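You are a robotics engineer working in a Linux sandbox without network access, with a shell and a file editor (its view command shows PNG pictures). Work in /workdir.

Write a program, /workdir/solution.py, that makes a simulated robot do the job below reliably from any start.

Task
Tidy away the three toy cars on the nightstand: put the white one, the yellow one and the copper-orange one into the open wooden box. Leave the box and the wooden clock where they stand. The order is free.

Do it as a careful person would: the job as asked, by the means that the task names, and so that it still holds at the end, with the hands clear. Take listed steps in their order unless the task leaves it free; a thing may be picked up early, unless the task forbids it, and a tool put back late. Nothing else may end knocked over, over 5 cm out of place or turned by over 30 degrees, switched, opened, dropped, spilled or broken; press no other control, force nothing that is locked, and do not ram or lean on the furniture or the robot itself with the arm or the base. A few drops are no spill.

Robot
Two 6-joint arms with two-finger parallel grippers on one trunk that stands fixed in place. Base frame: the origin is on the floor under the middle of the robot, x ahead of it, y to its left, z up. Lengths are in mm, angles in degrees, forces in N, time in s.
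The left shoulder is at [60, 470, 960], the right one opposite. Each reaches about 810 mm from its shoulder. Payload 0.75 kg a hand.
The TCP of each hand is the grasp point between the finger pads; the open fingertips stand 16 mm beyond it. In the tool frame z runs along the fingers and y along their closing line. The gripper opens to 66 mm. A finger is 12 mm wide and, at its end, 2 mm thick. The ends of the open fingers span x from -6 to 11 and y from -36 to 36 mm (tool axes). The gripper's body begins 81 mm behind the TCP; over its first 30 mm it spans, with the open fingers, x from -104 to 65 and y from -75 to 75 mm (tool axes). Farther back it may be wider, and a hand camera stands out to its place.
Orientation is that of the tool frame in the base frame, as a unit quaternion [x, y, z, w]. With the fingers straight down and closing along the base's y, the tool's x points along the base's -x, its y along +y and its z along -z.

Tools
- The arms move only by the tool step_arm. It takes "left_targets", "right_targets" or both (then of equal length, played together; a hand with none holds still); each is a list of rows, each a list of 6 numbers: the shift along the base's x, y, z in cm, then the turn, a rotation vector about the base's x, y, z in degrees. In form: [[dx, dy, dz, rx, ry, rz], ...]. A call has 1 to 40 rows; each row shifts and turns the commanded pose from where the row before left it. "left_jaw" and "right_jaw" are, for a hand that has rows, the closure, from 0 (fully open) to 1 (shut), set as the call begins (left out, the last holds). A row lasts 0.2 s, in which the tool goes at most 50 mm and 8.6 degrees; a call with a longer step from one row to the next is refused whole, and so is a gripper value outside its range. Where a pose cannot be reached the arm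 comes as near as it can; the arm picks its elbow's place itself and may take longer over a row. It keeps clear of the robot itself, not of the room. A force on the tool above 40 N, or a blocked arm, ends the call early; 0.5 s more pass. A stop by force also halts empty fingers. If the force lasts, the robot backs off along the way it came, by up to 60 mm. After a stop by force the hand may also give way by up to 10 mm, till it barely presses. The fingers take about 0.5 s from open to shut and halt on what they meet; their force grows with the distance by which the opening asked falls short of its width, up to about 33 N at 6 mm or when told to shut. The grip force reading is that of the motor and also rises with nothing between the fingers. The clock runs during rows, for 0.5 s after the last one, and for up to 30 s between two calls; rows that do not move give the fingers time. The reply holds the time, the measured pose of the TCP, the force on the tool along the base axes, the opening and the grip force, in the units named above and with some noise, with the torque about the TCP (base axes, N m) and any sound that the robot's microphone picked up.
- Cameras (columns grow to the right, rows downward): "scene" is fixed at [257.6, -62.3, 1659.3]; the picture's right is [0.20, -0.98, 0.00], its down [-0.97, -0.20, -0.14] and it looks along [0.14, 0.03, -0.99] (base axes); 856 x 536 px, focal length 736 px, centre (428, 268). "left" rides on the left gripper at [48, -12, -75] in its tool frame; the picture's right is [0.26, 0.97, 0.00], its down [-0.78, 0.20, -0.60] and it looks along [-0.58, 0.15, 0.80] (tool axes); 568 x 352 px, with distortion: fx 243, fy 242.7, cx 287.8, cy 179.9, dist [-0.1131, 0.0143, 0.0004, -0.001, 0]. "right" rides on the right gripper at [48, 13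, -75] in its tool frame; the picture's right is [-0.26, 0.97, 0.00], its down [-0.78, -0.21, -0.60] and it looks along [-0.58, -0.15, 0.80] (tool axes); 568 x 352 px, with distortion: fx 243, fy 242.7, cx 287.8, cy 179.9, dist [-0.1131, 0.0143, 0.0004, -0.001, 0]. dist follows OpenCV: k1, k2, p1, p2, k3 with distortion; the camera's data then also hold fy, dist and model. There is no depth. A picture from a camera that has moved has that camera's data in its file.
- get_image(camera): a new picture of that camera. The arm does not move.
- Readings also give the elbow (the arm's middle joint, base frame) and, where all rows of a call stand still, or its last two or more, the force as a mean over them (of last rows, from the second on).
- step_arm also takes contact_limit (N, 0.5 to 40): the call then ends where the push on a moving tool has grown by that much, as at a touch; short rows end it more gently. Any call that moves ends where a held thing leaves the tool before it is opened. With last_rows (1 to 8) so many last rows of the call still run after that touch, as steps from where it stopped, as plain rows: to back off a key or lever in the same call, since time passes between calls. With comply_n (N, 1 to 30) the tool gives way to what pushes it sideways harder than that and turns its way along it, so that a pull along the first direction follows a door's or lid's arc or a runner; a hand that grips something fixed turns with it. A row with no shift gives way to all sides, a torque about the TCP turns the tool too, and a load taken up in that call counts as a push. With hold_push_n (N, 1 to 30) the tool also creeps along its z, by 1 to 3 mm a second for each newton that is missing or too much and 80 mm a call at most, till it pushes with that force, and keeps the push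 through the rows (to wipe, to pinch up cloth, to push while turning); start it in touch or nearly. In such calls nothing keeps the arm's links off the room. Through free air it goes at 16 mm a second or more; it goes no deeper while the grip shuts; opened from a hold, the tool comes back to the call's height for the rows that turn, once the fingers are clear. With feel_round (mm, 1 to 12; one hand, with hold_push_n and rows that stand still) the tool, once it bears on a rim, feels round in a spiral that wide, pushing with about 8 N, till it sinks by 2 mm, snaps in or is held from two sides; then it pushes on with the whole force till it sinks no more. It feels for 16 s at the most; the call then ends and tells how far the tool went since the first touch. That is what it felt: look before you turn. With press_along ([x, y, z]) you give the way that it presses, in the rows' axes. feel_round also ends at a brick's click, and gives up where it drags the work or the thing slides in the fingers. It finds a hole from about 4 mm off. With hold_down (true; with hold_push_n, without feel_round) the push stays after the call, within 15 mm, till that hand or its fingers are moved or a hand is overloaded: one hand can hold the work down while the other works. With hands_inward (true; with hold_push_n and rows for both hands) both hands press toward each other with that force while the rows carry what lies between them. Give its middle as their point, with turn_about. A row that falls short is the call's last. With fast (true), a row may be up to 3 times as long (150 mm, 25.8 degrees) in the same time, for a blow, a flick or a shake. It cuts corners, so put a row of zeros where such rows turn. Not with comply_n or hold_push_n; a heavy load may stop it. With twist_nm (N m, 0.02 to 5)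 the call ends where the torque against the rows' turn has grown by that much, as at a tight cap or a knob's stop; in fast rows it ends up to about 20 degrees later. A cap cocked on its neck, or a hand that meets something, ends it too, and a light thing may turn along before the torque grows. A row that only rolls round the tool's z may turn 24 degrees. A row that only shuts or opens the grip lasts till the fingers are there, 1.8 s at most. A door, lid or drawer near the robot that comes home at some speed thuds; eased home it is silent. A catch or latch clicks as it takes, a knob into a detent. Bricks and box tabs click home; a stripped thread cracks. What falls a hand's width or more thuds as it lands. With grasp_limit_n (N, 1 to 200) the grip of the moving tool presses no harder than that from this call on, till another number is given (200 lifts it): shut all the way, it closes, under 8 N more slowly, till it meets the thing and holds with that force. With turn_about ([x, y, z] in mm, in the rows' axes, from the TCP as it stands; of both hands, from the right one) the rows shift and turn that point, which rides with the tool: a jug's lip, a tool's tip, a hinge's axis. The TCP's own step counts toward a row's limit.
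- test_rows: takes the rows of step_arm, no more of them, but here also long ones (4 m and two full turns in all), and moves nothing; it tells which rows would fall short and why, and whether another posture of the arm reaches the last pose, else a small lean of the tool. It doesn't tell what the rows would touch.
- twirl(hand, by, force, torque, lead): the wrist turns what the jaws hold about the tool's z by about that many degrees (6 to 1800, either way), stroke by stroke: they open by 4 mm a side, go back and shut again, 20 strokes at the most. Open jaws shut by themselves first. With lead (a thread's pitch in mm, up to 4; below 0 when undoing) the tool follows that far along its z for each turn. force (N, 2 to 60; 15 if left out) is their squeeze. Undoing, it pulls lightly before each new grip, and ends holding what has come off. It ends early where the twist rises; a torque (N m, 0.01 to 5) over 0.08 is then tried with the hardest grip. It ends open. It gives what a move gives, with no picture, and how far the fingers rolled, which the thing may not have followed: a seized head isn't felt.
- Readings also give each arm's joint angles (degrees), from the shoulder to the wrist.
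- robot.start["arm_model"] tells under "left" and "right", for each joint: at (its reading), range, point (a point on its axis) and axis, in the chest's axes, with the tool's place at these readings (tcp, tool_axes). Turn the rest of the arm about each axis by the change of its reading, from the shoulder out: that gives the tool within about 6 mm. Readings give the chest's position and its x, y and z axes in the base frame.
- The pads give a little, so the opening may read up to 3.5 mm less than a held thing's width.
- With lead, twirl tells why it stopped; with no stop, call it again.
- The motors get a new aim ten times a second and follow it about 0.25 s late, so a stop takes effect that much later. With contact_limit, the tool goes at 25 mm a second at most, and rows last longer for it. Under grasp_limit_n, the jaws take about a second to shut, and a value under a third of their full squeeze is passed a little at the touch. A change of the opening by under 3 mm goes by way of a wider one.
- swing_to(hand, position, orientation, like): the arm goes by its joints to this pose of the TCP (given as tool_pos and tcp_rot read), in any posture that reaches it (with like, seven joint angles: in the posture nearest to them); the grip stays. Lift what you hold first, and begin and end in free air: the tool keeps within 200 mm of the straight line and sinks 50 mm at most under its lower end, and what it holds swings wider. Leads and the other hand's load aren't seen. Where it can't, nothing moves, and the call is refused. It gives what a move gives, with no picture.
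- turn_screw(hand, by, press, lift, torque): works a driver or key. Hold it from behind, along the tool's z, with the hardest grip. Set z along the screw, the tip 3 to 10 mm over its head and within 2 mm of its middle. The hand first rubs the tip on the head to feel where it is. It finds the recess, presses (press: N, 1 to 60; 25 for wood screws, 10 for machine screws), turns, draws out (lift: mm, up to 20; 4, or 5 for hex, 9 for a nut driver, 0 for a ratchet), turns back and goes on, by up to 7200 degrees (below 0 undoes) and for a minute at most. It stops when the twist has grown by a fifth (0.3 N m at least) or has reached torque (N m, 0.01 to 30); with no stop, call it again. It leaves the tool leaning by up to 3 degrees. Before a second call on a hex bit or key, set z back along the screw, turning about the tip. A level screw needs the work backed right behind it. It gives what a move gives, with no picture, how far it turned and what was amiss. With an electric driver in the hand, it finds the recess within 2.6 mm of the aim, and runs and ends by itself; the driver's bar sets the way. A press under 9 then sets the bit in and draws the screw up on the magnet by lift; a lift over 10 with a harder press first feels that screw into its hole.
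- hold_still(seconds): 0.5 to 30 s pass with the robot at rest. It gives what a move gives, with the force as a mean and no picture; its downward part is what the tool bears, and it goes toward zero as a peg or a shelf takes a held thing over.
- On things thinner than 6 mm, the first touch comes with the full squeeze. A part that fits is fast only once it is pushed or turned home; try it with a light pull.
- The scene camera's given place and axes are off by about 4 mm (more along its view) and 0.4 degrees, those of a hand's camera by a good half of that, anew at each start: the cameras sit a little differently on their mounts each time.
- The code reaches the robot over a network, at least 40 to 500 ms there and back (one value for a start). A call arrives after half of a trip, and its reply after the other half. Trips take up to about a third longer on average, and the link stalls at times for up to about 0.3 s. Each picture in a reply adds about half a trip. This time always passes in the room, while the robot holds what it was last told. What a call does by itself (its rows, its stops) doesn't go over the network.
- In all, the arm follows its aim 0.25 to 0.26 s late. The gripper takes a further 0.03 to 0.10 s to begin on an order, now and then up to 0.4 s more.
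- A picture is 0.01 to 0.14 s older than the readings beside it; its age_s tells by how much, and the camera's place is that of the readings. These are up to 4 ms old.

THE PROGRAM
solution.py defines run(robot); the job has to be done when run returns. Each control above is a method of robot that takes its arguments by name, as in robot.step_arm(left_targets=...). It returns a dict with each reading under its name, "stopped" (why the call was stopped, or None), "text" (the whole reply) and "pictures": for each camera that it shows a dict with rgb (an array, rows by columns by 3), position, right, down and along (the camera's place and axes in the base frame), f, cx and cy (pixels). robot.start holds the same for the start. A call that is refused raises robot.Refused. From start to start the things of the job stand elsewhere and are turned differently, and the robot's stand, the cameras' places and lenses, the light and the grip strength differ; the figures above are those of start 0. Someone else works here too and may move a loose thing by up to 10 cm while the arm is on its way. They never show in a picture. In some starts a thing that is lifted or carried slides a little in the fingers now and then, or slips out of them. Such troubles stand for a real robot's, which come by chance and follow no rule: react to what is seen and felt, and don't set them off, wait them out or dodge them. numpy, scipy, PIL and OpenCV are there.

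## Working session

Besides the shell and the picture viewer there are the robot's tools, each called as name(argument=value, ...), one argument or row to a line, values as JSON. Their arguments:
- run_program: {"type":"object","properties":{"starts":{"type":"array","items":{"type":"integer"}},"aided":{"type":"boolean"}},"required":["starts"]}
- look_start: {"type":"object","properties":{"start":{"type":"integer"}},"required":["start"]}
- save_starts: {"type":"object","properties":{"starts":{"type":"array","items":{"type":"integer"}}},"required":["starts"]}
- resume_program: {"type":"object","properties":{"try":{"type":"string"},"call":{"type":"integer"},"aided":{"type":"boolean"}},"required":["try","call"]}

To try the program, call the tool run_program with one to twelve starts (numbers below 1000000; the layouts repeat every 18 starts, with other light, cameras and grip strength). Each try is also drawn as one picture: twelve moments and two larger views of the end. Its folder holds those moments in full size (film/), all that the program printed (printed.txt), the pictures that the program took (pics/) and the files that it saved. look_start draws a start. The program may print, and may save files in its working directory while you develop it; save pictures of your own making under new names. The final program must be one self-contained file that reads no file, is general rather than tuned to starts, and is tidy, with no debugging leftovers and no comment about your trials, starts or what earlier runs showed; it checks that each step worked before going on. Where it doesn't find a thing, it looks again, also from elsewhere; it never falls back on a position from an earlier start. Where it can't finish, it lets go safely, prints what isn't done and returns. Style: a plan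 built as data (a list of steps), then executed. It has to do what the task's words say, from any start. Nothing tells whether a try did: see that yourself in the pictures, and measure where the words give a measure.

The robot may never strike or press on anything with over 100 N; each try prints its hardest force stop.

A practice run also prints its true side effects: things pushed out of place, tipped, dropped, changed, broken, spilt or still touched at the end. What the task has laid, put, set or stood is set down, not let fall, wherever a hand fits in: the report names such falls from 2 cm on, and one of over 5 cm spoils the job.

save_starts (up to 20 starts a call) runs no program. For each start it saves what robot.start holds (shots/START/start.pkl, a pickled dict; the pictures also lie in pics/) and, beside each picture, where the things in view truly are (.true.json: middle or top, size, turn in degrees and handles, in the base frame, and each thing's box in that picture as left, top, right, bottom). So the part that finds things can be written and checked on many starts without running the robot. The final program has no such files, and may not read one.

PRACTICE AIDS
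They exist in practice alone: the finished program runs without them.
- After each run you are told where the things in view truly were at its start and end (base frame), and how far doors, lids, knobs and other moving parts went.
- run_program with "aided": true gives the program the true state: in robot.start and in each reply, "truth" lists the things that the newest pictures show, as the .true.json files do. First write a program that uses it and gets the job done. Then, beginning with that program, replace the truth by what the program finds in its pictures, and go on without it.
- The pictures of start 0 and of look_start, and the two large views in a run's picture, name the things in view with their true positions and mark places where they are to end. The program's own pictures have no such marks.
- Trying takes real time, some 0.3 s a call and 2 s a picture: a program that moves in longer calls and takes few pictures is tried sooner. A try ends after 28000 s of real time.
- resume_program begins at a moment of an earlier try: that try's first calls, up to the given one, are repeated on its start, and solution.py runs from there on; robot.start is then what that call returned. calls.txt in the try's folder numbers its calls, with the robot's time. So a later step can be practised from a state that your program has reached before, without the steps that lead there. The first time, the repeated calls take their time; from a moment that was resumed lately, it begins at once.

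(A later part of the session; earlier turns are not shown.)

```bash
cd /workdir; ls; ls dev; wc -l parts/*.py; ls -d runs/030* 2>/dev/null | head -20
```

```text
dev
parts
pics
runs
shots
solution.py
start0
a1.py
a10.py
a11.py
a12.py
a2.py
a3.py
a4.py
a5.py
a6.py
a7.py
a8.py
a9.py
b0.txt
b1.txt
build.sh
cal.py
carfit.py
cols.py
common.py
cov_box.txt
cov_moved.txt
e1.py
ed.py
exp.sh
exp2.py
exp_close.py
exphead.py
feas.py
fing.py
forceroll.py
forcetow.py
hook.py
kin.py
lag.py
lampfit.py
lampfit2.py
lib.py
m0.png
m1.png
m2.png
o.py
out
parts_v1
parts_v10
parts_v2
parts_v3
parts_v5
parts_v6
parts_v7
parts_v8
parts_v9
pics.py
plan_a.txt
replay.py
sheet.py
sheet2.py
sol_v4.py
summ.py
t1.py
t2.py
t3.py
t4.py
tbox.py
tbox2.py
tbox3.py
tbox4.py
tboxev.py
tcalls.py
tcar.py
tcars.py
tclock.py
tcover.py
tdrop.py
tfaint.py
tflip.py
tgaps.py
tgrip.py
tgrip2.py
tgrip3.py
tinbox.py
tload.py
tnear.py
toff.py
tplan.py
tr.sh
troll.py
tscene.py
tside.py
tslide.py
tslipgap.py
ttow.py
ttow2.py
ttow3.py
twatch.py
z.png
  157 parts/p1.py
  113 parts/p2.py
  140 parts/p3.py
  357 parts/p4.py
  420 parts/p5.py
  684 parts/p6.py
 1871 total
runs/030_start240
runs/030_start249
runs/030_start288
runs/030_start289
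runs/030_start290
runs/030_start291
runs/030_start292
runs/030_start293
runs/030_start294
runs/030_start295
runs/030_start296
runs/030_start297
```

```bash
cd /workdir; cat parts/p1.py parts/p2.py
```

```text
"""Put the three toy cars on the nightstand into the wooden box.

The program looks, builds a plan for one car as a list of steps, executes it, and looks again.
Lengths are in mm, angles in degrees, poses are 4 x 4 matrices in the robot's base frame.
"""
from dataclasses import dataclass, field, replace
from functools import partial
from itertools import product

import cv2
import numpy as np
from scipy.interpolate import BSpline
from scipy.optimize import least_squares, minimize
from scipy.spatial import ConvexHull
from scipy.spatial.transform import Rotation
from scipy.special import expit

# ---------------------------------------------------------------- shapes of the things

TOP = 691.0                                  # height of the nightstand's top
STAND = np.array([190.0, 277.0])             # half its depth and width; its x points at the wall
LAMP_OVER_STAND = np.array([10.0, 49.0])     # where the pendant hangs, in the nightstand's axes
LAMP_LOOPS = 18
LAMP_WIRE = np.array([[35, 1448], [155, 1150], [96, 1009], [86, 1021], [35, 1213]], float)  # radius, z
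BOX = np.array([70.0, 112.0])                # half its width and length
BOX_WALL, BOX_FLOOR, BOX_HEIGHT = 8.0, 8.0, 66.0
CLOCK = np.array([30.0, 65.0, 100.0])        # half its depth, width and height
CAR = np.array([36.0, 14.0, 10.0])           # half its length, width and height
AXLE = 21.0                                  # how far each axle is from the car's middle

# Colours as (brightness, red over green, green over blue) in logarithms, less the nightstand's.
PAINTS = {"white": (0.8, -0.10, -0.07), "yellow": (0.4, 0.06, 0.82), "copper": (0.33, 0.21, 0.12)}
DARK, BRIGHT = (-0.8, -0.07, -0.06), (0.5, -0.10, -0.07)
BOX_WOOD = (-0.45, 0.12, 0.13)


# ---------------------------------------------------------------- geometry

UP = np.array([0.0, 0.0, 1.0])


def turn(axis, degrees):
    """Poses that turn about the x (0), y (1) or z (2) axis."""
    angle = np.radians(np.asarray(degrees, float))
    i, j = (axis + 1) % 3, (axis + 2) % 3
    pose = np.tile(np.eye(4), angle.shape + (1, 1))
    pose[..., i, i] = pose[..., j, j] = np.cos(angle)
    pose[..., j, i] = np.sin(angle)
    pose[..., i, j] = -pose[..., j, i]
    return pose


def shift(x=0.0, y=0.0, z=0.0):
    offset = np.stack(np.broadcast_arrays(x, y, z), -1)
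    pose = np.tile(np.eye(4), offset.shape[:-1] + (1, 1))
    pose[..., :3, 3] = offset
    return pose


def standing(x, y, z, yaw):
    return shift(x, y, z) @ turn(2, yaw)


def inverse(pose):
    return np.linalg.inv(pose)


def place(pose, points):
    """Points (k x 3) given in the axes of one or many poses, in the outer axes."""
    return points @ np.swapaxes(pose[..., :3, :3], -1, -2) + pose[..., None, :3, 3]


def local(pose, points):
    return ((points - pose[:3, 3]).reshape(-1, 3) @ pose[:3, :3]).reshape(np.shape(points))


def yaw_of(pose):
    return np.degrees(np.arctan2(pose[..., 1, 0], pose[..., 0, 0]))


def facing(pose, other):
    """The pose, turned half round if its x points away from the other's."""
    return pose @ turn(2, 180 * (pose[:3, 0] @ other[:3, 0] < 0))


def wrap(degrees, period=360.0):
    return (degrees + period / 2) % period - period / 2


def length(vectors):
    return np.sqrt(np.einsum("...i,...i->...", vectors, vectors))


def unit(vectors):
    return vectors / np.maximum(length(vectors), 1e-9)[..., None]


def apart(a, b):
    return length(a[..., :3, 3] - b[..., :3, 3])


def combinations(*axes):
    """Every combination of the axes' values, one column for each axis."""
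    return np.stack(np.meshgrid(*axes, indexing="ij"), -1).reshape(-1, len(axes)).astype(float)


def block_distance(points, half):
    """Signed distance from a rectangle or block that lies about the origin."""
    out = np.array([np.abs(points[..., axis]) - size for axis, size in enumerate(half)])
    return np.sqrt((np.maximum(out, 0) ** 2).sum(0)) + np.minimum(out.max(0), 0)


def maximise(score, spread, count, pull):
    """Random search that narrows round by round; score rates many parameter rows at once.

    A row that is one spread away from zero has to score higher by pull.
    """
    random = np.random.default_rng(0)
    best = np.zeros(len(spread))
    middle, cover = best, np.eye(len(spread))
    for _ in range(6):
        tries = np.vstack([best, random.multivariate_normal(middle, cover, count)])
        scores = score(tries * spread) - pull * length(tries) ** 2
        elite = tries[np.argsort(-scores)[:count // 8]]
        best, middle = elite[0], elite.mean(0)
        cover = 0.25 * cover + 0.75 * np.cov(elite.T)
    return best * spread, scores.max()


def solid(corners):
    """A convex solid as the planes of its faces."""
    return np.unique(ConvexHull(np.array(corners, float)).equations.round(6), axis=0)


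def block(xs, ys, zs):
    return solid(list(product(xs, ys, zs)))


def centred_block(half):
    return block(*[(-size, size) for size in half])


def cast(solids, origin, rays):
    """For each ray: how far it goes to the first solid, which that is (-1 for none), the normal there."""
    reach = np.full(len(rays), np.inf)
    which = np.full(len(rays), -1)
    normal = np.zeros((len(rays), 3))
    for index, planes in enumerate(solids):
        slope = rays @ planes[:, :3].T
        meet = -(planes[:, :3] @ origin + planes[:, 3]) / np.where(np.abs(slope) < 1e-9, 1e-9, slope)
        entries = np.where(slope < -1e-9, meet, -np.inf)
        enter = entries.max(1)
        hit = (enter > 0) & (enter < np.where(slope < -1e-9, np.inf, meet).min(1)) & (enter < reach)
        reach[hit], which[hit], normal[hit] = enter[hit], index, planes[entries[hit].argmax(1), :3]
    return reach, which, normal


# ---------------------------------------------------------------- the arms

UPPER_ARM = np.array([59.55, 300.0])
FOREARM, HAND = 300.0, 199.7
FINGER_TIP, OPEN = 16.0, 66.0
FINGERS_DOWN = turn(1, 180)
DESK = (shift(-60, 0, 800), np.array([250.0, 570.0, 36.0]))    # the slab that carries both arms

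# Joints: waist, shoulder, elbow, forearm roll, wrist bend, wrist roll. The ranges keep a reserve,
# and keep the wrist bent so that each pose of the tool has one posture.
JOINT_LOW = np.array([-120.0, -60.0, 14.0, -130.0, 14.0, -168.0])
JOINT_HIGH = np.array([120.0, 68.5, 150.0, 130.0, 102.0, 168.0])

# Degrees by which each joint trails its command: by friction, and for each unit of load by more
# friction and by sag. The loads follow from how far out the elbow, the wrist and the hand are.
FRICTION = np.array([0.15, 0.42, 0.30, 0.15, 0.18, 0.2])
LOAD_FRICTION = np.array([0, 0.22, 0, 0, 0, 0])
LOAD_SAG = np.array([0, 0.41, 0.17, 0, 0.27, 0])
LOAD_LEVERS = np.array([[0, 0.5, -1, 0, 0, 0], [0, 0.25, 0.5, 0, -1, 0], [0, 0.25, 0.5, 0, 1, 0]]) / 100


def finger_section(z):
    """Half width (tool x) and thickness (tool y) of a finger at this z of the tool."""
    back = FINGER_TIP - z
    return np.minimum(6 + 0.3 * back, 29), np.minimum(2 + 0.37 * back, 27)


def hand_balls(gap):
    """Balls (x, y, z, radius) in the tool's axes that fill the gripper; the fingers come first."""
    balls = []
    for side, z in product((-1, 1), (13, 4, -8, -22, -40, -60)):
        width, thick = finger_section(z)
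        radius = max(thick / 2, 2.5)
        balls += [(edge * (width - radius), side * (gap + thick) / 2, z, radius) for edge in (-1, 1)]
    balls += [(edge * x, y, -95, 18) for edge in (-1, 1) for x, y in ((9, -58), (17, -21), (17, 21), (9, 58))]
    balls += [(x, y, -87, 6) for x, y in product((-19, 19), (-69, 69))]
    balls += [(53, 13, -81, 12), (53, -13, -81, 12), (-81, 0, -104, 31), (-46, 0, -110, 18)]
    balls += [(0, 0, -128, 29), (0, 0, -165, 29)]
    return np.array(balls, float)


FINGER_BALLS = 24
FOREARM_BALLS = np.array([(0, 7, 0, 25), (0, -7, 0, 25), (-35, 13, 0, 26), (-35, -13, 0, 26), (-75, 20, 0, 26),
                          (-75, -20, 0, 26), (-125, 0, 0, 29), (-170, 0, 0, 27), (-215, 0, 0, 28),
                          (-260, 0, 0, 36), (-300, 0, 0, 48)], float)


class Arm:
    """The kinematics of one arm. Joint angles count as the right arm's do, also for the left one."""

    def __init__(self, name, start):
        self.name = name
        self.mount = np.add(start["arm_model"][name]["point"][1], start["chest position"])
        self.drift = np.zeros(3)             # where the scene camera takes the robot's origin to be

    @property
    def shoulder(self):
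        return self.mount + self.drift

    def links(self, joints):
        """The poses of the forearm's end and of the tool."""
        waist, lift, elbow, roll, bend, spin = np.moveaxis(joints, -1, 0)
        upper = standing(*self.shoulder, waist) @ turn(1, lift) @ shift(UPPER_ARM[0], 0, UPPER_ARM[1])
        forearm = upper @ turn(1, elbow - 90) @ turn(0, roll) @ shift(FOREARM)
        return forearm, forearm @ turn(1, bend) @ turn(0, spin) @ (shift(HAND) @ turn(1, 90))

    def tool(self, joints):
        return self.links(joints)[1]

    def joints(self, tool):
        """The joint angles for poses of the tool; a pose beyond reach gets a stretched elbow."""
        along = tool[..., :3, 2]
        x, y, z = np.moveaxis(tool[..., :3, 3] - HAND * along - self.shoulder, -1, 0)
        out, upper = np.hypot(x, y), np.hypot(*UPPER_ARM)
        span = np.hypot(out, z)
        opening = np.arccos(np.clip((upper ** 2 + span ** 2 - FOREARM ** 2) / (2 * upper * span), -1, 1))
        rise = np.arctan2(z, out) + opening
        waist = np.degrees(np.arctan2(y, x))
        lift = np.degrees(np.arctan2(UPPER_ARM[1], UPPER_ARM[0]) - rise)
        droop = np.degrees(np.arctan2(upper * np.sin(rise) - z, out - upper * np.cos(rise)))
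        wrist = np.swapaxes(turn(2, waist) @ turn(1, droop), -1, -2) @ tool @ turn(1, -90)
        roll = np.degrees(np.arctan2(wrist[..., 1, 0], -wrist[..., 2, 0]))
        bend = np.degrees(np.arccos(np.clip(wrist[..., 0, 0], -1, 1)))
        spin = np.degrees(np.arctan2(wrist[..., 0, 1], wrist[..., 0, 2]))
        return np.stack([waist, lift, droop + 90 - lift, roll, bend, spin], -1)

    def command(self, joints, drag):
        """The poses to ask for, so that the soft joints come to these angles; drag is the way each last moved."""
        forearm, tool = self.links(joints)
        masses = np.stack([forearm @ shift(-FOREARM), forearm, tool @ shift(0, 0, -110)], -3)[..., :3, 3]
        loads = ((masses - self.shoulder) @ turn(2, joints[..., 0])[..., :3, :1])[..., 0] @ LOAD_LEVERS
        return self.tool(joints + (FRICTION + LOAD_FRICTION * loads) * drag - LOAD_SAG * loads)

    def balls(self, joints, gap):
        """Middles and radii of the balls that fill the hand and the forearm."""
        forearm, tool = self.links(joints)
        hand = hand_balls(gap)
        middles = np.concatenate([place(tool, hand[:, :3]), place(forearm, FOREARM_BALLS[:, :3])], -2)
        return middles, np.concatenate([hand[:, 3], FOREARM_BALLS[:, 3]])

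    def bulk(self, joints):
        """A few large balls that hold the hand and the forearm, for the other arm to keep clear of."""
        forearm, tool = self.links(joints)
        middles = np.vstack([place(tool, np.array([(0, 0, -30), (-15, 0, -105)])),
                             place(forearm, combinations((-30, -150, -270), [0], [0]))])
        return middles, np.array([60.0, 98.0, 60.0, 60.0, 65.0])


def joint_room(joints):
    """How far the joints are inside their ranges."""
    return np.minimum(joints - JOINT_LOW, JOINT_HIGH - joints).min(-1)
```

```bash
cd /workdir; cat parts/p6.py
```

```text
# ---------------------------------------------------------------- moving a hand

TOUCH_STEP = 3.0
FRICTION_PLAY = 0.1                          # degrees within which a joint's friction turns round
THINNEST_HOLD = 4.0                          # the least gap of fingers that hold a car
USUAL_OFFSETS = np.array([0.7, 0.4, 0.4, 2.0, 1.5, 2.0])     # of the joints from their readings
USUAL_DRIFT, USUAL_MISS = 9.0, 2.0           # of all that the scene camera shows, and of one edge


class Hitch(Exception):
    """A step did not work."""


def turns_between(poses):
    """The rotation vector from each pose to the next."""
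    return Rotation.from_matrix(poses[1:, :3, :3] @ np.swapaxes(poses[:-1, :3, :3], 1, 2)).as_rotvec(degrees=True)


class Hand:
    """Moves one arm along postures, and knows what it holds."""

    def __init__(self, robot, name):
        self.robot, self.name, self.arm = robot, name, Arm(name, robot.start)
        self.offsets = np.zeros(6)           # by how much the joints truly differ from their readings
        self.read(robot.start)
        self.aim = self.joints               # the posture that the last command was meant to give
        self.drag = np.zeros(6)              # from -1 to 1: the way in which each joint last moved
        self.car = self.load = None          # the name of a held car, and its pose in the tool's axes
        self.way_back = None                 # the move that puts a held car back where it was taken
        self.goal = self.refuge = None       # poses of the tool: the one it is after, and one to draw back to
        self.failures = []                   # postures of the goals that it has given up
        self.own_view = View(robot.start["pictures"][name])      # its camera in the tool's axes
        self.own_view.pose = inverse(self.tool) @ self.own_view.pose
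        cover_fingers(self.own_view, np.eye(4), OPEN)

    def locate(self, read_tool):
        self.joints = self.arm.joints(shift(*self.arm.drift) @ read_tool) + self.offsets

    def read(self, reply):
        tool = shift(*reply[f"{self.name}_tool_pos"])
        tool[:3, :3] = Rotation.from_quat(reply[f"{self.name}_tcp_rot"]).as_matrix()
        self.locate(tool)
        self.gap, self.push = reply[f"{self.name}_finger_gap"], reply[f"{self.name}_force"][2]

    def correct(self, offsets, drift):
        self.aim, self.joints = self.aim + offsets - self.offsets, self.joints + offsets - self.offsets
        self.offsets, self.arm.drift = offsets, drift

    @property
    def tool(self):
        return self.arm.tool(self.joints)

    def play(self, postures, gap=None, drag=None):
        """One call through these postures; the drag follows from their steps unless it is given."""
        postures, drags = np.array([self.aim, *postures]), [self.drag]
        for step in np.diff(postures, axis=0):
            drags.append(np.clip(drags[-1] + step / FRICTION_PLAY, -1, 1) if drag is None else drag)
        poses = self.arm.command(postures - self.offsets, np.array(drags))
        rows = np.hstack([np.diff(poses[:, :3, 3], axis=0) / 10, turns_between(poses)])
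        pieces = 1 + np.maximum(length(rows[:, :3]) / 4.5, length(rows[:, 3:]) / 8).astype(int)
        rows = np.repeat(rows / pieces[:, None], pieces, 0)
        jaw = {} if gap is None else {f"{self.name}_jaw": 1 - gap / OPEN}
        reply = self.robot.step_arm(**{f"{self.name}_targets": rows.tolist()}, **jaw)
        self.read(reply)
        self.aim, self.drag = postures[-1], drags[-1]
        if reply["stopped"]:
            self.aim, self.drag = self.joints, np.zeros(6)
            self.read(self.robot.hold_still(seconds=0.8))
        if self.car and self.gap < THINNEST_HOLD:
            car, self.car, self.load = self.car, None, None
            raise Hitch(f"the {car} car slipped out of the fingers")
        if reply["stopped"]:
            raise Hitch(f"the {self.name} arm was stopped: {reply['stopped']}")

    def set_gap(self, gap):
        self.play([self.aim] * 4, gap)

    def follow(self, path, pace=8.0):
        """Go along a path at so many mm a row, and correct the course after each call."""
        tools = self.arm.tool(path)
        ways = np.maximum(detour(path[1:], path[:-1]), apart(tools[1:], tools[:-1]))
        clock = np.cumsum([0, *np.maximum(ways / pace, length(turns_between(tools)) / 6)])
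        ticks = np.linspace(0, clock[-1], int(clock[-1]) + 2)[1:]
        postures = np.column_stack([np.interp(ticks, clock, joint) for joint in path.T])
        for some in np.array_split(postures, 1 + len(postures) // 13):
            self.play([*some, some[-1]])
            self.aim = self.joints
            if apart(self.tool, self.arm.tool(some[-1])) > 35:
                raise Hitch(f"the {self.name} arm does not follow its path")

    def settle(self, tool, tolerance=1.5):
        """Go straight to a pose nearby, and correct until the readings agree with it."""
        goal = self.arm.joints(tool)
        if joint_room(goal) < -2:
            raise Hitch(f"the {self.name} arm does not reach there")
        for _ in range(3):
            if apart(self.tool, tool) > tolerance or length(turns_between(np.array([self.tool, tool]))) > tolerance:
                self.follow(np.linspace(self.aim, goal, 8))
        if apart(self.tool, tool) > tolerance + 5:
            raise Hitch(f"something holds the {self.name} hand back")

    def rise(self):
        self.settle(shift(0, 0, LIFT) @ self.tool, 5.0)

    def touch(self, farthest, nearest=0.0):
        """Creep straight down until the hand stops following, and ease it off; tells whether it touched.

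        Before it has gone as far as nearest, a light brush does not stop it.
        """
        start, gone, pushes = self.arm.tool(self.aim), [0.0], [self.push]
        for way in np.arange(TOUCH_STEP, farthest + 2 * TOUCH_STEP, TOUCH_STEP):
            self.play([self.arm.joints(shift(0, 0, -way) @ start)])
            gone.append((start - self.tool)[2, 3])
            stalled = len(gone) > 2 and gone[-1] - gone[-3] < 0.9 * TOUCH_STEP and gone[-1] > nearest - TOUCH_STEP
            pressing = gone[-1] - gone[-2] < TOUCH_STEP / 2 and self.push > max(np.median(pushes), 7) + 7
            pushes.append(self.push)
            if stalled or pressing:
                self.ease_off()
                return True
        self.aim = self.joints
        return False

    def ease_off(self):
        """Pull against the joints' friction, harder and harder, until the hand just comes off the ground."""
        ground, goal = self.tool[2, 3], self.arm.joints(shift(0, 0, 1) @ self.tool)
        drag = np.clip(2 * (goal - self.joints) / FRICTION_PLAY, -1, 1)
        lead = (self.arm.command(goal, drag) - self.arm.command(goal, 0 * drag))[2, 3]
        for part in np.arange(0.2, 2.2, 1.5 / max(lead, 4)):
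            self.play([goal], drag=part * drag)
            if self.tool[2, 3] > ground + 0.5:
                break
        self.aim, self.drag = self.joints, min(part, 1) * drag


@dataclass
class Sighting:
    """Strokes (k x 2 x 3) of a thing, as a hand's camera and as the scene camera showed them."""
    hand: Hand
    reading: np.ndarray                      # the joint angles as they were read
    seen: np.ndarray                         # in the axes of the hand's camera
    charted: np.ndarray

    def misses(self):
        """By how many mm the ends of the charted strokes miss the seen ones, with the arm as it is corrected."""
        camera = self.hand.arm.tool(self.reading + self.hand.offsets) @ self.hand.own_view.pose
        across = unit(np.cross(self.seen[:, :1], self.seen[:, 1:]))
        return (local(camera, self.charted) * across).sum(-1).ravel()


def reconcile(hands, sightings):
    """Find the joints' offsets and the scene camera's drift that best explain all sightings, and correct the hands."""
    def misses(errors):
        for hand, offsets in zip(hands, errors[2:].reshape(-1, 6)):
            hand.correct(offsets * USUAL_OFFSETS, np.append(errors[:2] * USUAL_DRIFT, 0.0))
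        return np.concatenate([errors, *[sighting.misses() / USUAL_MISS for sighting in sightings]])

    misses(least_squares(misses, np.zeros(2 + 6 * len(hands)), loss="soft_l1", f_scale=1.5).x)


# ---------------------------------------------------------------- the steps

SURE_ROOM, SURE_BOX, SURE_CLOCK, SURE_RIM = 0.19, 0.17, 0.35, 0.09    # the least scores of a thing that is found
CLEAR_CAR = 0.6                              # the least score of a car that is found against expectation
HELD_CAR = 0.36                              # and of one that the fingers are known to hold
FAINT_GROUND = 0.15                          # the weight of the ground around a car whose place is known
MOVED = 36.0                                 # a car that is seen this far from its place has moved
NEAR = 24.0                                  # the last look at a car is from this far back
DOORS_GAP = 26.6                             # what the gap reads when a car is held squarely by its doors
CABIN_GAP = 19.0                             # below this gap, a car may hang by its cabin
ROOF_PRESS = 4.0                             # the hand aims so far below a roof that it presses on


class Job:
    """What the robot knows, and the steps that plans are made of. A step that fails raises Hitch."""

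    def __init__(self, robot):
        self.robot = robot
        self.hands = {name: Hand(robot, name) for name in ("left", "right")}
        self.world, self.room_known = None, False
        self.charted = {}                    # the poses of the box and the cars at the last look from above
        self.sightings = []
        self.wood = {}                       # for each camera, the colour that the nightstand has in it
        self.done = set()                    # the cars that have been seen in the box
        self.missing = set()                 # the things that the last look did not show
        self.unseen = None                   # points of the nightstand, and for each the need to see it
        self.mirages = []                    # names and poses of cars that were not there at a closer look
        self.tows = []                       # the names of the cars that were towed
        self.doubted_grips = []              # and of those that were let go for a poor grip
        self.doubted_box = None              # a pose of the box that a close look did not bear out

    # -- helpers

    def space(self, hand, *without):
        """The room as this hand has to mind it, without the car that it holds and these others."""
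        other, = (other for other in self.hands.values() if other is not hand)
        return Space(self.world, hand.arm, other.arm.bulk(other.joints), {hand.car, *without}, hand.failures)

    def spaces(self, *without):
        return {name: self.space(hand, *without) for name, hand in self.hands.items()}

    def cars_to_come(self):
        """How many cars will need room in the box after the next one."""
        return len(PAINTS) - len(self.world.boxed_cars()) - 1

    def travel(self, hand, tool, without=None, landing=False, insist=False):
        """Plan a route to a pose of the tool and follow it, the slower the tighter it is."""
        space = self.space(hand, without)
        path, risk = space.route(hand.aim, hand.arm.joints(tool), hand.gap, hand.load, landing)
        if risk > RISKY_ROUTE and not insist:
            raise Hitch(f"the {hand.name} arm has no clear way")
        hand.follow(path, 8 + 26 / (1 + space.risk(path[1:], hand.gap, hand.load, landing) / 0.03))

    def view(self, camera):
        """A new picture, with the arms and the pendant masked."""
        view = View(self.robot.get_image(camera=camera)["pictures"][camera])
        if camera in self.hands:
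            hand = self.hands[camera]
            hand.locate(view.pose @ inverse(hand.own_view.pose))
            view.pose = hand.tool @ hand.own_view.pose
            cover_fingers(view, hand.tool, hand.gap)
        for hand in self.hands.values():
            if hand.name != camera:
                view.cover_balls(*hand.arm.balls(hand.joints, hand.gap))
        if self.room_known:
            if camera == "scene":
                cover_lamp(view, self.world.lamp)
            view.wood = self.wood[camera] = wood_colour(view, self.world, self.wood.get(camera))
        return view

    def calibrate(self, hand, view, name, pose, strokes):
        """Correct the arms and the view by a charted thing that the view shows; returns the thing's corrected pose."""
        seen = inverse(view.pose) @ pose
        if name in self.charted:
            charted = place(facing(self.charted[name], pose), strokes)
            self.sightings.append(Sighting(hand, hand.joints - hand.offsets, place(seen, strokes), charted))
            reconcile(self.hands.values(), self.sightings)
            view.pose = hand.tool @ hand.own_view.pose
        return view.pose @ seen

    def note_car(self, name, pose, roll):
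        self.world.cars[name], self.world.rolls[name] = pose, roll
        self.done = self.done | {name} if self.world.in_box(pose[:3, 3]) else self.done - {name}

    def spot(self, view, things):
        """Search a picture for these things and note those that it shows; returns the others."""
        world, missing = self.world, set(things)
        if "box" in things:
            pose, score = find_box(view, world)
            if score > SURE_BOX:
                world.move_box(pose)
                missing.remove("box")
        if "clock" in things:
            pose, score = find_clock(view, world)
            if score > SURE_CLOCK:
                world.clock = pose
                missing.remove("clock")
        names = [name for name in PAINTS if name in things]
        upright = [name for name in self.done if not world.rolls[name]]
        for name, (pose, roll, score) in seek_cars(view, world, names, world.stand, STAND, upright).items():
            unlikely = name in self.done and not world.in_box(pose[:3, 3])
            unlikely |= any(other == name and apart(pose, mirage) < 25 for other, mirage in self.mirages)
            if score > CLEAR_CAR or not unlikely:
                self.note_car(name, pose, roll)
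                missing.remove(name)
        return missing

    def sight(self, hand, name):
        """Note a car as the hand's camera shows it near where it should be."""
        world, view = self.world, self.view(hand.name)
        expected, roll = world.cars[name], world.rolls[name]
        fit = seek_cars(view, world, [name], expected, (MOVED + 6, MOVED + 6)).get(name)
        if fit is None:
            pose, score = settle_car(view, world, name, expected, roll, [7, 7, 0, 5], (2.5, 1.2), FAINT_GROUND)
            fit = pose, roll, score
        pose, roll, score = fit
        if score < SURE_CAR or apart(pose, expected) > MOVED:
            self.mirages += [] if name in world.boxed_cars() else [(name, expected)]
            raise Hitch(f"the {name} car is not where it should be")
< truncated lines 279-377 >
... car, and choose the grip anew for where it is seen."""
        pose = self.sight(hand, move.car)
        tools, tilts, costs = grips(self.space(hand, move.car), pose, move.hold)
        costs += pitch_cost(tilts - move.rest.tilts) + 0.003 * detour(*map(hand.arm.joints, (tools, move.grip)))
        if costs.min() > min(move.cost + 0.8, TOO_COSTLY):
            raise Hitch(f"the {hand.name} hand has no good grip on the {move.car} car")
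        move.tilt, move.grip = tilts[costs.argmin()], tools[costs.argmin()]

    def close_in(self, hand, move):
        """Come near the car, and correct until the camera shows it in line with the fingers."""
        self.travel(hand, move.grip @ shift(0, 0, -NEAR), landing=True)
        for _ in range(3):
            hand.settle(move.grip @ shift(0, 0, -NEAR), 2.5)
            before = self.world.cars[move.car]
            pose = facing(self.sight(hand, move.car), before)
            if apart(pose, before) > 12 or abs(wrap(yaw_of(pose) - yaw_of(before))) > 12:
                raise Hitch(f"the {move.car} car has moved")
            move.grip = pose @ inverse(before) @ move.grip
            if np.all(np.abs(local(move.grip, hand.tool[:3, 3])[:2]) < 5):
                return
        raise Hitch(f"the {hand.name} hand does not come to rest over the {move.car} car")

    def grip(self, hand, move):
        """Feel down for the nightstand with the car between the fingers, and shut them."""
        pose, above = self.world.cars[move.car], shift(0, 0, 13) @ move.grip
        for _ in range(2):
            hand.settle(above, 2.0)
            hand.touch(24, nearest=11)
            off_middle = (hand.tool - move.grip)[:3, 3] @ pose[:3, 0]
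            if abs(off_middle) < 4.5:
                break
            above = shift(*-pose[:3, 0] * off_middle / 2) @ above
        if hand.tool[2, 3] - move.grip[2, 3] > 11:
            raise Hitch(f"the {hand.name} hand met something above the {move.car} car")
        hand.set_gap(0.0)
        if hand.gap < THINNEST_HOLD:
            raise Hitch(f"the {hand.name} hand did not get hold of the {move.car} car")
        self.charted.pop(move.car, None)
        hand.car = move.car
        hand.load = facing(load_at(move.tilt) @ shift(move.hold.overhang, 0, -1), inverse(move.grip) @ pose)
        hand.way_back = replace(move, rest=Rests(pose, move.grip, move.grip @ shift(0, 0, -STANDOFF), move.tilt, 0.0))

    def check_grip(self, hand):
        """A car that is held by a wheel or an end would swing. If the gap is odd, look, and let go of such a car."""
        if abs(hand.gap - DOORS_GAP) < 1.6:
            return
        seen = self.sight_load(hand, self.view(hand.name), (-25, 0, 25))
        central = seen and abs(tilt_and_offset(hand.load)[1][0, 3]) < 9
        if not central and self.doubted_grips.count(hand.car) < 3:
            self.doubted_grips.append(hand.car)
            hand.car = hand.load = None
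            hand.set_gap(PICK_GAP)
            raise Hitch(f"the {hand.name} hand got a poor grip on the {self.doubted_grips[-1]} car")

    def lift(self, hand):
        """Raise the car a little. If it slides in the fingers, it goes straight back down."""
        name, gap = hand.car, hand.gap
        hand.rise()
        if abs(hand.gap - gap) > 4:
            self.lower(hand)
            self.let_go(hand)
            raise Hitch(f"the {name} car slid in the fingers")

    # -- leaving a car

    def draw(self, hand, move, load, spot, height):
        """Take a car straight over the nightstand to a spot, with the hand higher by so much."""
        stages = towing(hand.tool, load, spot, height)
        if self.space(hand, move.car).rate(stages[1:], hand.gap, load) > move.cost + 0.5:
            raise Hitch(f"there is no clear way to tow the {move.car} car")
        hand.way_back = hand.refuge = None
        self.tows.append(move.car)
        hand.follow(hand.arm.joints(np.array([hand.tool, *stages])), 5.0)
        hand.refuge = hand.tool @ shift(0, 0, -STANDOFF)

    def tow(self, hand, move):
        """Draw a held car just above the nightstand, and lower it."""
        self.draw(hand, move, hand.load, move.rest.spots, TOW_HEIGHT)
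        self.lower(hand)

    def roll(self, hand, move):
        """Feel down for the roof of a car, press on it lightly, and roll the car along."""
        pose = self.world.cars[move.car]
        spot = pose @ shift(local(pose, move.rest.spots[:3, 3])[0])
        hand.settle(shift(0, 0, 13) @ move.grip, 2.0)
        if not hand.touch(24, nearest=7) or abs(hand.tool[2, 3] - move.grip[2, 3]) > 11:
            raise Hitch(f"the {hand.name} hand did not meet the roof of the {move.car} car")
        self.charted.pop(move.car, None)
        self.draw(hand, move, inverse(hand.tool) @ pose, spot, -ROOF_PRESS)
        self.world.cars[move.car] = spot
        self.withdraw(hand, move.car)

    def carry(self, hand, move):
        hand.goal, hand.refuge = move.rest.tools, None
        self.travel(hand, move.rest.hovers)
        hand.refuge = hand.tool

    def check_load(self, hand):
        self.sight_load(hand, self.view(hand.name))

    def choose_place(self, hand, move):
        """Look at the held car and into the box, and choose the place anew for what is seen."""
        for _ in range(3):
            view = self.view(hand.name)
            self.sight_load(hand, view)
            self.sight_box(hand, view)
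            tilt, offset = tilt_and_offset(hand.load)
            rests = box_rests(self.spaces(hand.car), self.cars_to_come(), offset)[hand.name]
            detours = detour(hand.arm.joints(rests.hovers), hand.aim)
            costs = rests.costs_after(tilt) + 0.001 * detours
            if costs.min(initial=np.inf) > min(move.cost + 0.8, TOO_COSTLY):
                break
            move.rest = rests[costs.argmin()]
            self.carry(hand, move)
            if detours[costs.argmin()] < 150:
                return
        raise Hitch(f"the {hand.name} hand finds no good place in the box")

    def set_down(self, hand, move):
        """Lower the car until it touches."""
        wheels = place(move.rest.tools @ hand.load, combinations((-30, 30), (-14, 14), [-CAR[2]]))
        landed = shift(0, 0, max(footing(move.rest.spots)[2] - wheels[:, 2].min(), 0)) @ move.rest.tools
        self.travel(hand, shift(0, 0, 13) @ landed, landing=True)
        hand.settle(shift(0, 0, 13) @ landed, 3.0)
        if not hand.touch(32) or hand.tool[2, 3] - landed[2, 3] > 14:
            raise Hitch(f"the {hand.car} car did not come to stand where it should")

    def lower(self, hand):
        """Lower the car straight down onto whatever is below it."""
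        hand.touch(hand.tool[2, 3] - TOP)

    def let_go(self, hand):
        name, pose, hand.car, hand.load = hand.car, hand.tool @ hand.load, None, None
        self.world.cars[name] = self.world.parked(pose[:3, 3], yaw_of(pose))
        hand.set_gap(max(RELEASE_GAP, hand.gap + 10))
        self.withdraw(hand, name)

    def withdraw(self, hand, name):
        """Rise off a car, and go back to where the hand has room."""
        hand.rise()
        if hand.refuge is not None:
            self.travel(hand, hand.refuge, name, landing=True, insist=True)

    def confirm(self, hand, move):
        """See that the car stands where it was set down; if that is out of view, the next look has to show it."""
        if hand.own_view.sees(local(hand.tool, place(self.world.cars[move.car], CAR_BALLS[:, :3]))).all():
            self.sight(hand, move.car)

    def draw_back(self, hand):
        """After trouble: give up the hand's goal, and go back to where it last had room."""
        goal, refuge, hand.goal, hand.refuge = hand.goal, hand.refuge, None, None
        if goal is not None:
            hand.failures.append(hand.arm.joints(goal))
        if refuge is not None:
            if not hand.car:
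                hand.set_gap(np.clip(RELEASE_GAP, hand.gap, hand.gap + 12))
            self.travel(hand, refuge, landing=True, insist=True)


# ---------------------------------------------------------------- the plans

MOST_PLANS, MOST_HITCHES, MOST_RECOVERIES, MOST_ROUTED = 45, 14, 5, 8


def viewpoint(space, own_view, points, need):
    """The clear pose of the tool from which its camera shows most of what is needed, and which points it shows."""
    low, high = (-STAND[0] - 40, -STAND[1], 90, -180, -45, -20), (STAND[0], STAND[1], 260, 180, 45, 20)
    x, y, z, yaw, tilt, roll = np.random.default_rng(0).uniform(low, high, (4000, 6)).T
    tools = space.world.stand @ standing(x, y, z, yaw) @ turn(0, roll) @ turn(1, -tilt) @ FINGERS_DOWN
    inner = cv2.erode(own_view.clear, np.ones((41, 41)), borderValue=0)
    best = None, np.zeros(len(points), bool), 0.0
    for tool in tools[space.rate([tools], OPEN) < 0.04][:400]:
        eye, seen = (tool @ own_view.pose)[:3, 3], local(tool, points)
        shown = (own_view.read(inner, own_view.pixels(seen)) > 0.5) & own_view.sees(seen)
        shown &= (length(points - eye) < 400) & (unit(eye - points)[:, 2] > 0.55)
        if shown @ need > best[-1]:
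            shown &= space.world.shows(eye, points)
            best = surest([best, (tool, shown, shown @ need)])
    return best


def search_plan(job):
    """The steps of one look from elsewhere; none if no such look would show much that is new."""
    points, need = job.unseen
    hand, tool, shown, gain = surest([(hand, *viewpoint(job.space(hand), hand.own_view, points, need))
                                      for hand in job.hands.values()])
    need[shown] = 0
    return [(Job.peek, hand, tool), (Job.park, hand)] if gain > 2 else []


def route_cost(job, move):
    """What the routes to the car and onward with it add to the cost of a move."""
    hand = job.hands[move.hand]
    standoff, lifted, hover = hand.arm.joints(np.array([move.grip @ shift(0, 0, -STANDOFF),
                                                        shift(0, 0, LIFT) @ move.grip, move.rest.hovers]))
    risks = [job.space(hand).route(hand.aim, standoff, move.hold.gap)[1]]
    if move.lifted:
        risks.append(job.space(hand, move.car).route(lifted, hover, REST_GAP, load_at(move.tilt))[1])
    return sum(4 * max(risk - CALM_ROUTE, 0) ** 2 if risk <= RISKY_ROUTE else np.inf for risk in risks)


def cheapest(job, moves, best=None):
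    """Of these moves and the best one so far, the cheapest with its routes; None if all are too costly.

    Towing a car costs the more, the oftener it has been towed.
    """
    for move in sorted(filter(None, moves), key=cost_of)[:MOST_ROUTED]:
        move.cost += 0 if move.lifted else RELAY_COST * job.tows.count(move.car)
        if move.cost < min(cost_of(best) - 0.05, TOO_COSTLY):
            move.cost += route_cost(job, move)
            best = move if move.cost < min(cost_of(best), TOO_COSTLY) else best
    return best


def choose_move(job):
    """The best next move, straight into the box or by way of a handier place; None if there is none."""
    world = job.world
    loose = [car for car in world.cars if car not in world.boxed_cars()]
    if world.box is None or not loose:
        return None
    in_box = box_rests(job.spaces(*loose), job.cars_to_come())
    relays = relay_rests(job.spaces(*loose), in_box)
    takes = [(job.space(hand, car), car, name) for name, hand in job.hands.items() for car in loose]
    best = cheapest(job, [move for space, car, hand in takes
                          for move in carries(space, car, [in_box[hand], relays[hand]])])
    for holds in ([FIRM], PINCHES, [ROOF]):
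        limit = min(cost_of(best) - 0.05, TOO_COSTLY)
        best = cheapest(job, [move for space, car, hand in takes if holds[0] is not ROOF or not world.rolls[car]
                              for move in tows(space, car, relays[hand], holds, limit)], best)
    return best


def move_plan(job):
    """The steps that move one car; none if no car is left that can be moved."""
    move = choose_move(job)
    if move is None:
        return []
    hand = job.hands[move.hand]
    boxing = job.world.in_box(move.rest.spots[:3, 3])
    approach = [(Job.reach, hand, move),
                (Job.watch_box,),
                (Job.choose_grip, hand, move),
                (Job.close_in, hand, move)]
    carry = [(Job.grip, hand, move),
             (Job.check_grip, hand),
             (Job.lift, hand),
             (Job.carry, hand, move),
             (Job.choose_place, hand, move) if boxing else (Job.check_load, hand),
             (Job.set_down, hand, move),
             (Job.let_go, hand)]
    tow = [(Job.grip, hand, move),
           (Job.tow, hand, move),
           (Job.let_go, hand)]
    roll = [(Job.roll, hand, move)]
    leave = [(Job.confirm, hand, move),
             (Job.park, hand),
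             (Job.look,)]
    return approach + (carry if move.lifted else roll if move.hold is ROOF else tow) + leave


def next_plan(job):
    """Search for what is missing, or else move a car, or else give dismissed sightings another chance."""
    second_chance = [(Job.forget_mirages,), (Job.look,)] if job.missing and job.mirages else []
    return (search_plan(job) if job.missing else []) or move_plan(job) or second_chance


def recovery_plan(job, attempt):
    """The steps back to empty, parked hands. A held car goes back where it was taken, or failing that straight down."""
    plan = [(Job.draw_back, hand) for hand in job.hands.values()]
    for hand in (hand for hand in job.hands.values() if hand.car):
        if attempt <= 2 and hand.way_back:
            plan += [(Job.carry, hand, hand.way_back), (Job.check_load, hand), (Job.set_down, hand, hand.way_back)]
        elif attempt < MOST_RECOVERIES:
            plan += [(Job.lower, hand)]
        plan += [(Job.let_go, hand)]
    return plan + [(Job.park, hand) for hand in job.hands.values()] + [(Job.look,)]


def execute(job, plan):
    """Take the steps of a plan in their order; tells whether all of them worked."""
    try:
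        for action, *arguments in plan:
            action(job, *arguments)
    except (Hitch, job.robot.Refused) as hitch:
        print(f"Trouble: {hitch}")
        return False
    return True


def recover(job):
    """Get back to a safe state after a step has failed; tells whether that worked."""
    return any(execute(job, recovery_plan(job, attempt)) for attempt in range(1, MOST_RECOVERIES + 1))


def run(robot):
    job = Job(robot)
    plan = [(Job.find_room,), *[(Job.park, hand) for hand in job.hands.values()], (Job.find_room,), (Job.look,)]
    hitches = 0
    for _ in range(MOST_PLANS):
        if not execute(job, plan):
            hitches += 1
            if not recover(job) or hitches >= MOST_HITCHES:
                break
        plan = next_plan(job)
        if not plan:
            break
    left = [name for name in PAINTS if name not in job.done]
    print(f"Not done. Cars not seen in the box: {', '.join(left)}." if left else "All three cars are in the box.")
```

```bash
cd /workdir; sed -n 276,380p parts/p6.py
```

```text
        if score < SURE_CAR or apart(pose, expected) > MOVED:
            self.mirages += [] if name in world.boxed_cars() else [(name, expected)]
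            raise Hitch(f"the {name} car is not where it should be")
        pose, _ = settle_car(view, world, name, pose, roll, [2, 2, 4, 1.5], [0.7], 0.5)
        pose = self.calibrate(hand, view, name, pose, strokes_along(rectangle(CAR[[1, 1]], 0), 100))
        self.note_car(name, standing(*pose[:3, 3], yaw_of(pose)), roll)
        return world.cars[name]

    def sight_load(self, hand, view, skews=(0,)):
        """See how the held car sits in the fingers, and mask it; tells whether it was seen."""
        sags = (0, 14) if hand.gap < CABIN_GAP else (0,)
        guesses = [hand.tool @ hand.load @ standing(0, 0, -sag, skew) for sag, skew in product(sags, skews)]
        pose, score = surest([settle_car(view, self.world, hand.car, guess, self.world.rolls[hand.car],
                                         [7, 1, 4, 3, 10], (2.5, 1.4, 0.8), FAINT_GROUND) for guess in guesses])
        if score > HELD_CAR:
            hand.load = inverse(hand.tool) @ pose
        view.cover(place(hand.tool @ hand.load, combinations(*[(-half - 2, half + 2) for half in CAR])))
        return score > SURE_CAR

    def sight_box(self, hand, view):
        """See from close by where the box is, if enough of it is in view, and where the cars in it are."""
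        world = self.world
        strokes = shown_strokes(view, world.box, BOX_STROKES)
        if len(strokes) >= 50:
            pose = settle_box(view, world.box, loose=True)
            if rim_score(view, pose) > SURE_RIM:
                self.calibrate(hand, view, "box", pose, strokes[::len(strokes) // 10])
                world.move_box(settle_box(view, world.box, loose=False))
            elif self.doubted_box is None or apart(world.box, self.doubted_box) > 20:
                self.doubted_box = world.box
                raise Hitch("the box is not where it should be")
        for name in world.boxed_cars():
            pose, score = find_cars(view, world, [name], world.box, BOX_INSIDE, world.rolls[name])[name]
            if score > CLEAR_CAR:
                world.cars[name] = pose

    # -- looking

    def find_room(self):
        self.room_known = False
        self.world, score = find_room(self.view("scene"))
        self.room_known = score > SURE_ROOM

    def park(self, hand):
        """Draw an arm in beside its shoulder, where it hides little of the nightstand."""
        outward = np.sign(hand.arm.shoulder[1])
        postures = combinations(outward * np.arange(-20, 41, 10), (-15, -30), [125], [0], [75], (-90, 0, 90))
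        middles, radii = hand.arm.balls(postures, OPEN)
        eye = np.array(self.robot.start["pictures"]["scene"]["position"])
        shadows = eye + (middles - eye) * ((eye[2] - TOP) / (eye[2] - middles[..., 2:]))
        hiding = expit((2 * radii - block_distance(local(self.world.stand, shadows), STAND)) / 15).mean(1)
        ways = detour(postures, hand.aim)
        best = np.argmin(5 * self.space(hand).risk(postures, OPEN) + hiding + 2e-5 * ways)
        if ways[best] > 40:
            self.travel(hand, hand.arm.tool(postures[best]), insist=True)
        hand.goal = hand.refuge = None

    def look(self):
        """Find what the scene camera shows, and note where it cannot see."""
        if not self.room_known:
            self.find_room()
        if not self.room_known:
            raise Hitch("the nightstand is not to be seen")
        world, view = self.world, self.view("scene")
        missing = self.spot(view, {"box", "clock", *PAINTS})
        self.charted = {name: pose for name, pose in {"box": world.box, **world.cars}.items() if name not in missing}
        self.missing = missing - self.done - (set() if world.clock is None else {"clock"})
        points = world.parked(world.on_stand(20, -10), 0)[:, :3, 3]
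        shown = view.read(blurred(view.clear, 12 * view.scale(points[0])), view.pixels(points))
        need = 1.1 - shown * world.shows(view.eye, points)
        for name in self.missing & set(world.cars):
            need += 3 * (length(points - world.cars[name][:3, 3]) < 60)
            if name not in world.boxed_cars():
                del world.cars[name]
        self.unseen = points, need

    def watch_box(self):
        """See from above that the box has not been moved while an arm was on its way."""
        pose, score = find_box(self.view("scene"), self.world)
        if score > SURE_BOX and apart(pose, self.world.box) > 20:
            self.world.move_box(pose)
            raise Hitch("the box has been moved")

    def forget_mirages(self):
        self.mirages = []

    def peek(self, hand, tool):
        """Search for the missing things with a hand's camera."""
        hand.set_gap(OPEN)
        self.travel(hand, tool)
        self.missing = self.spot(self.view(hand.name), self.missing)

    # -- taking a car

    def reach(self, hand, move):
        hand.goal = move.grip
        hand.set_gap(move.hold.gap)
        self.travel(hand, move.grip @ shift(0, 0, -STANDOFF))
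        hand.refuge = hand.tool

    def choose_grip(self, hand, move):
        """Look at the car, and choose the grip anew for where it is seen."""
        pose = self.sight(hand, move.car)
        tools, tilts, costs = grips(self.space(hand, move.car), pose, move.hold)
        costs += pitch_cost(tilts - move.rest.tilts) + 0.003 * detour(*map(hand.arm.joints, (tools, move.grip)))
```

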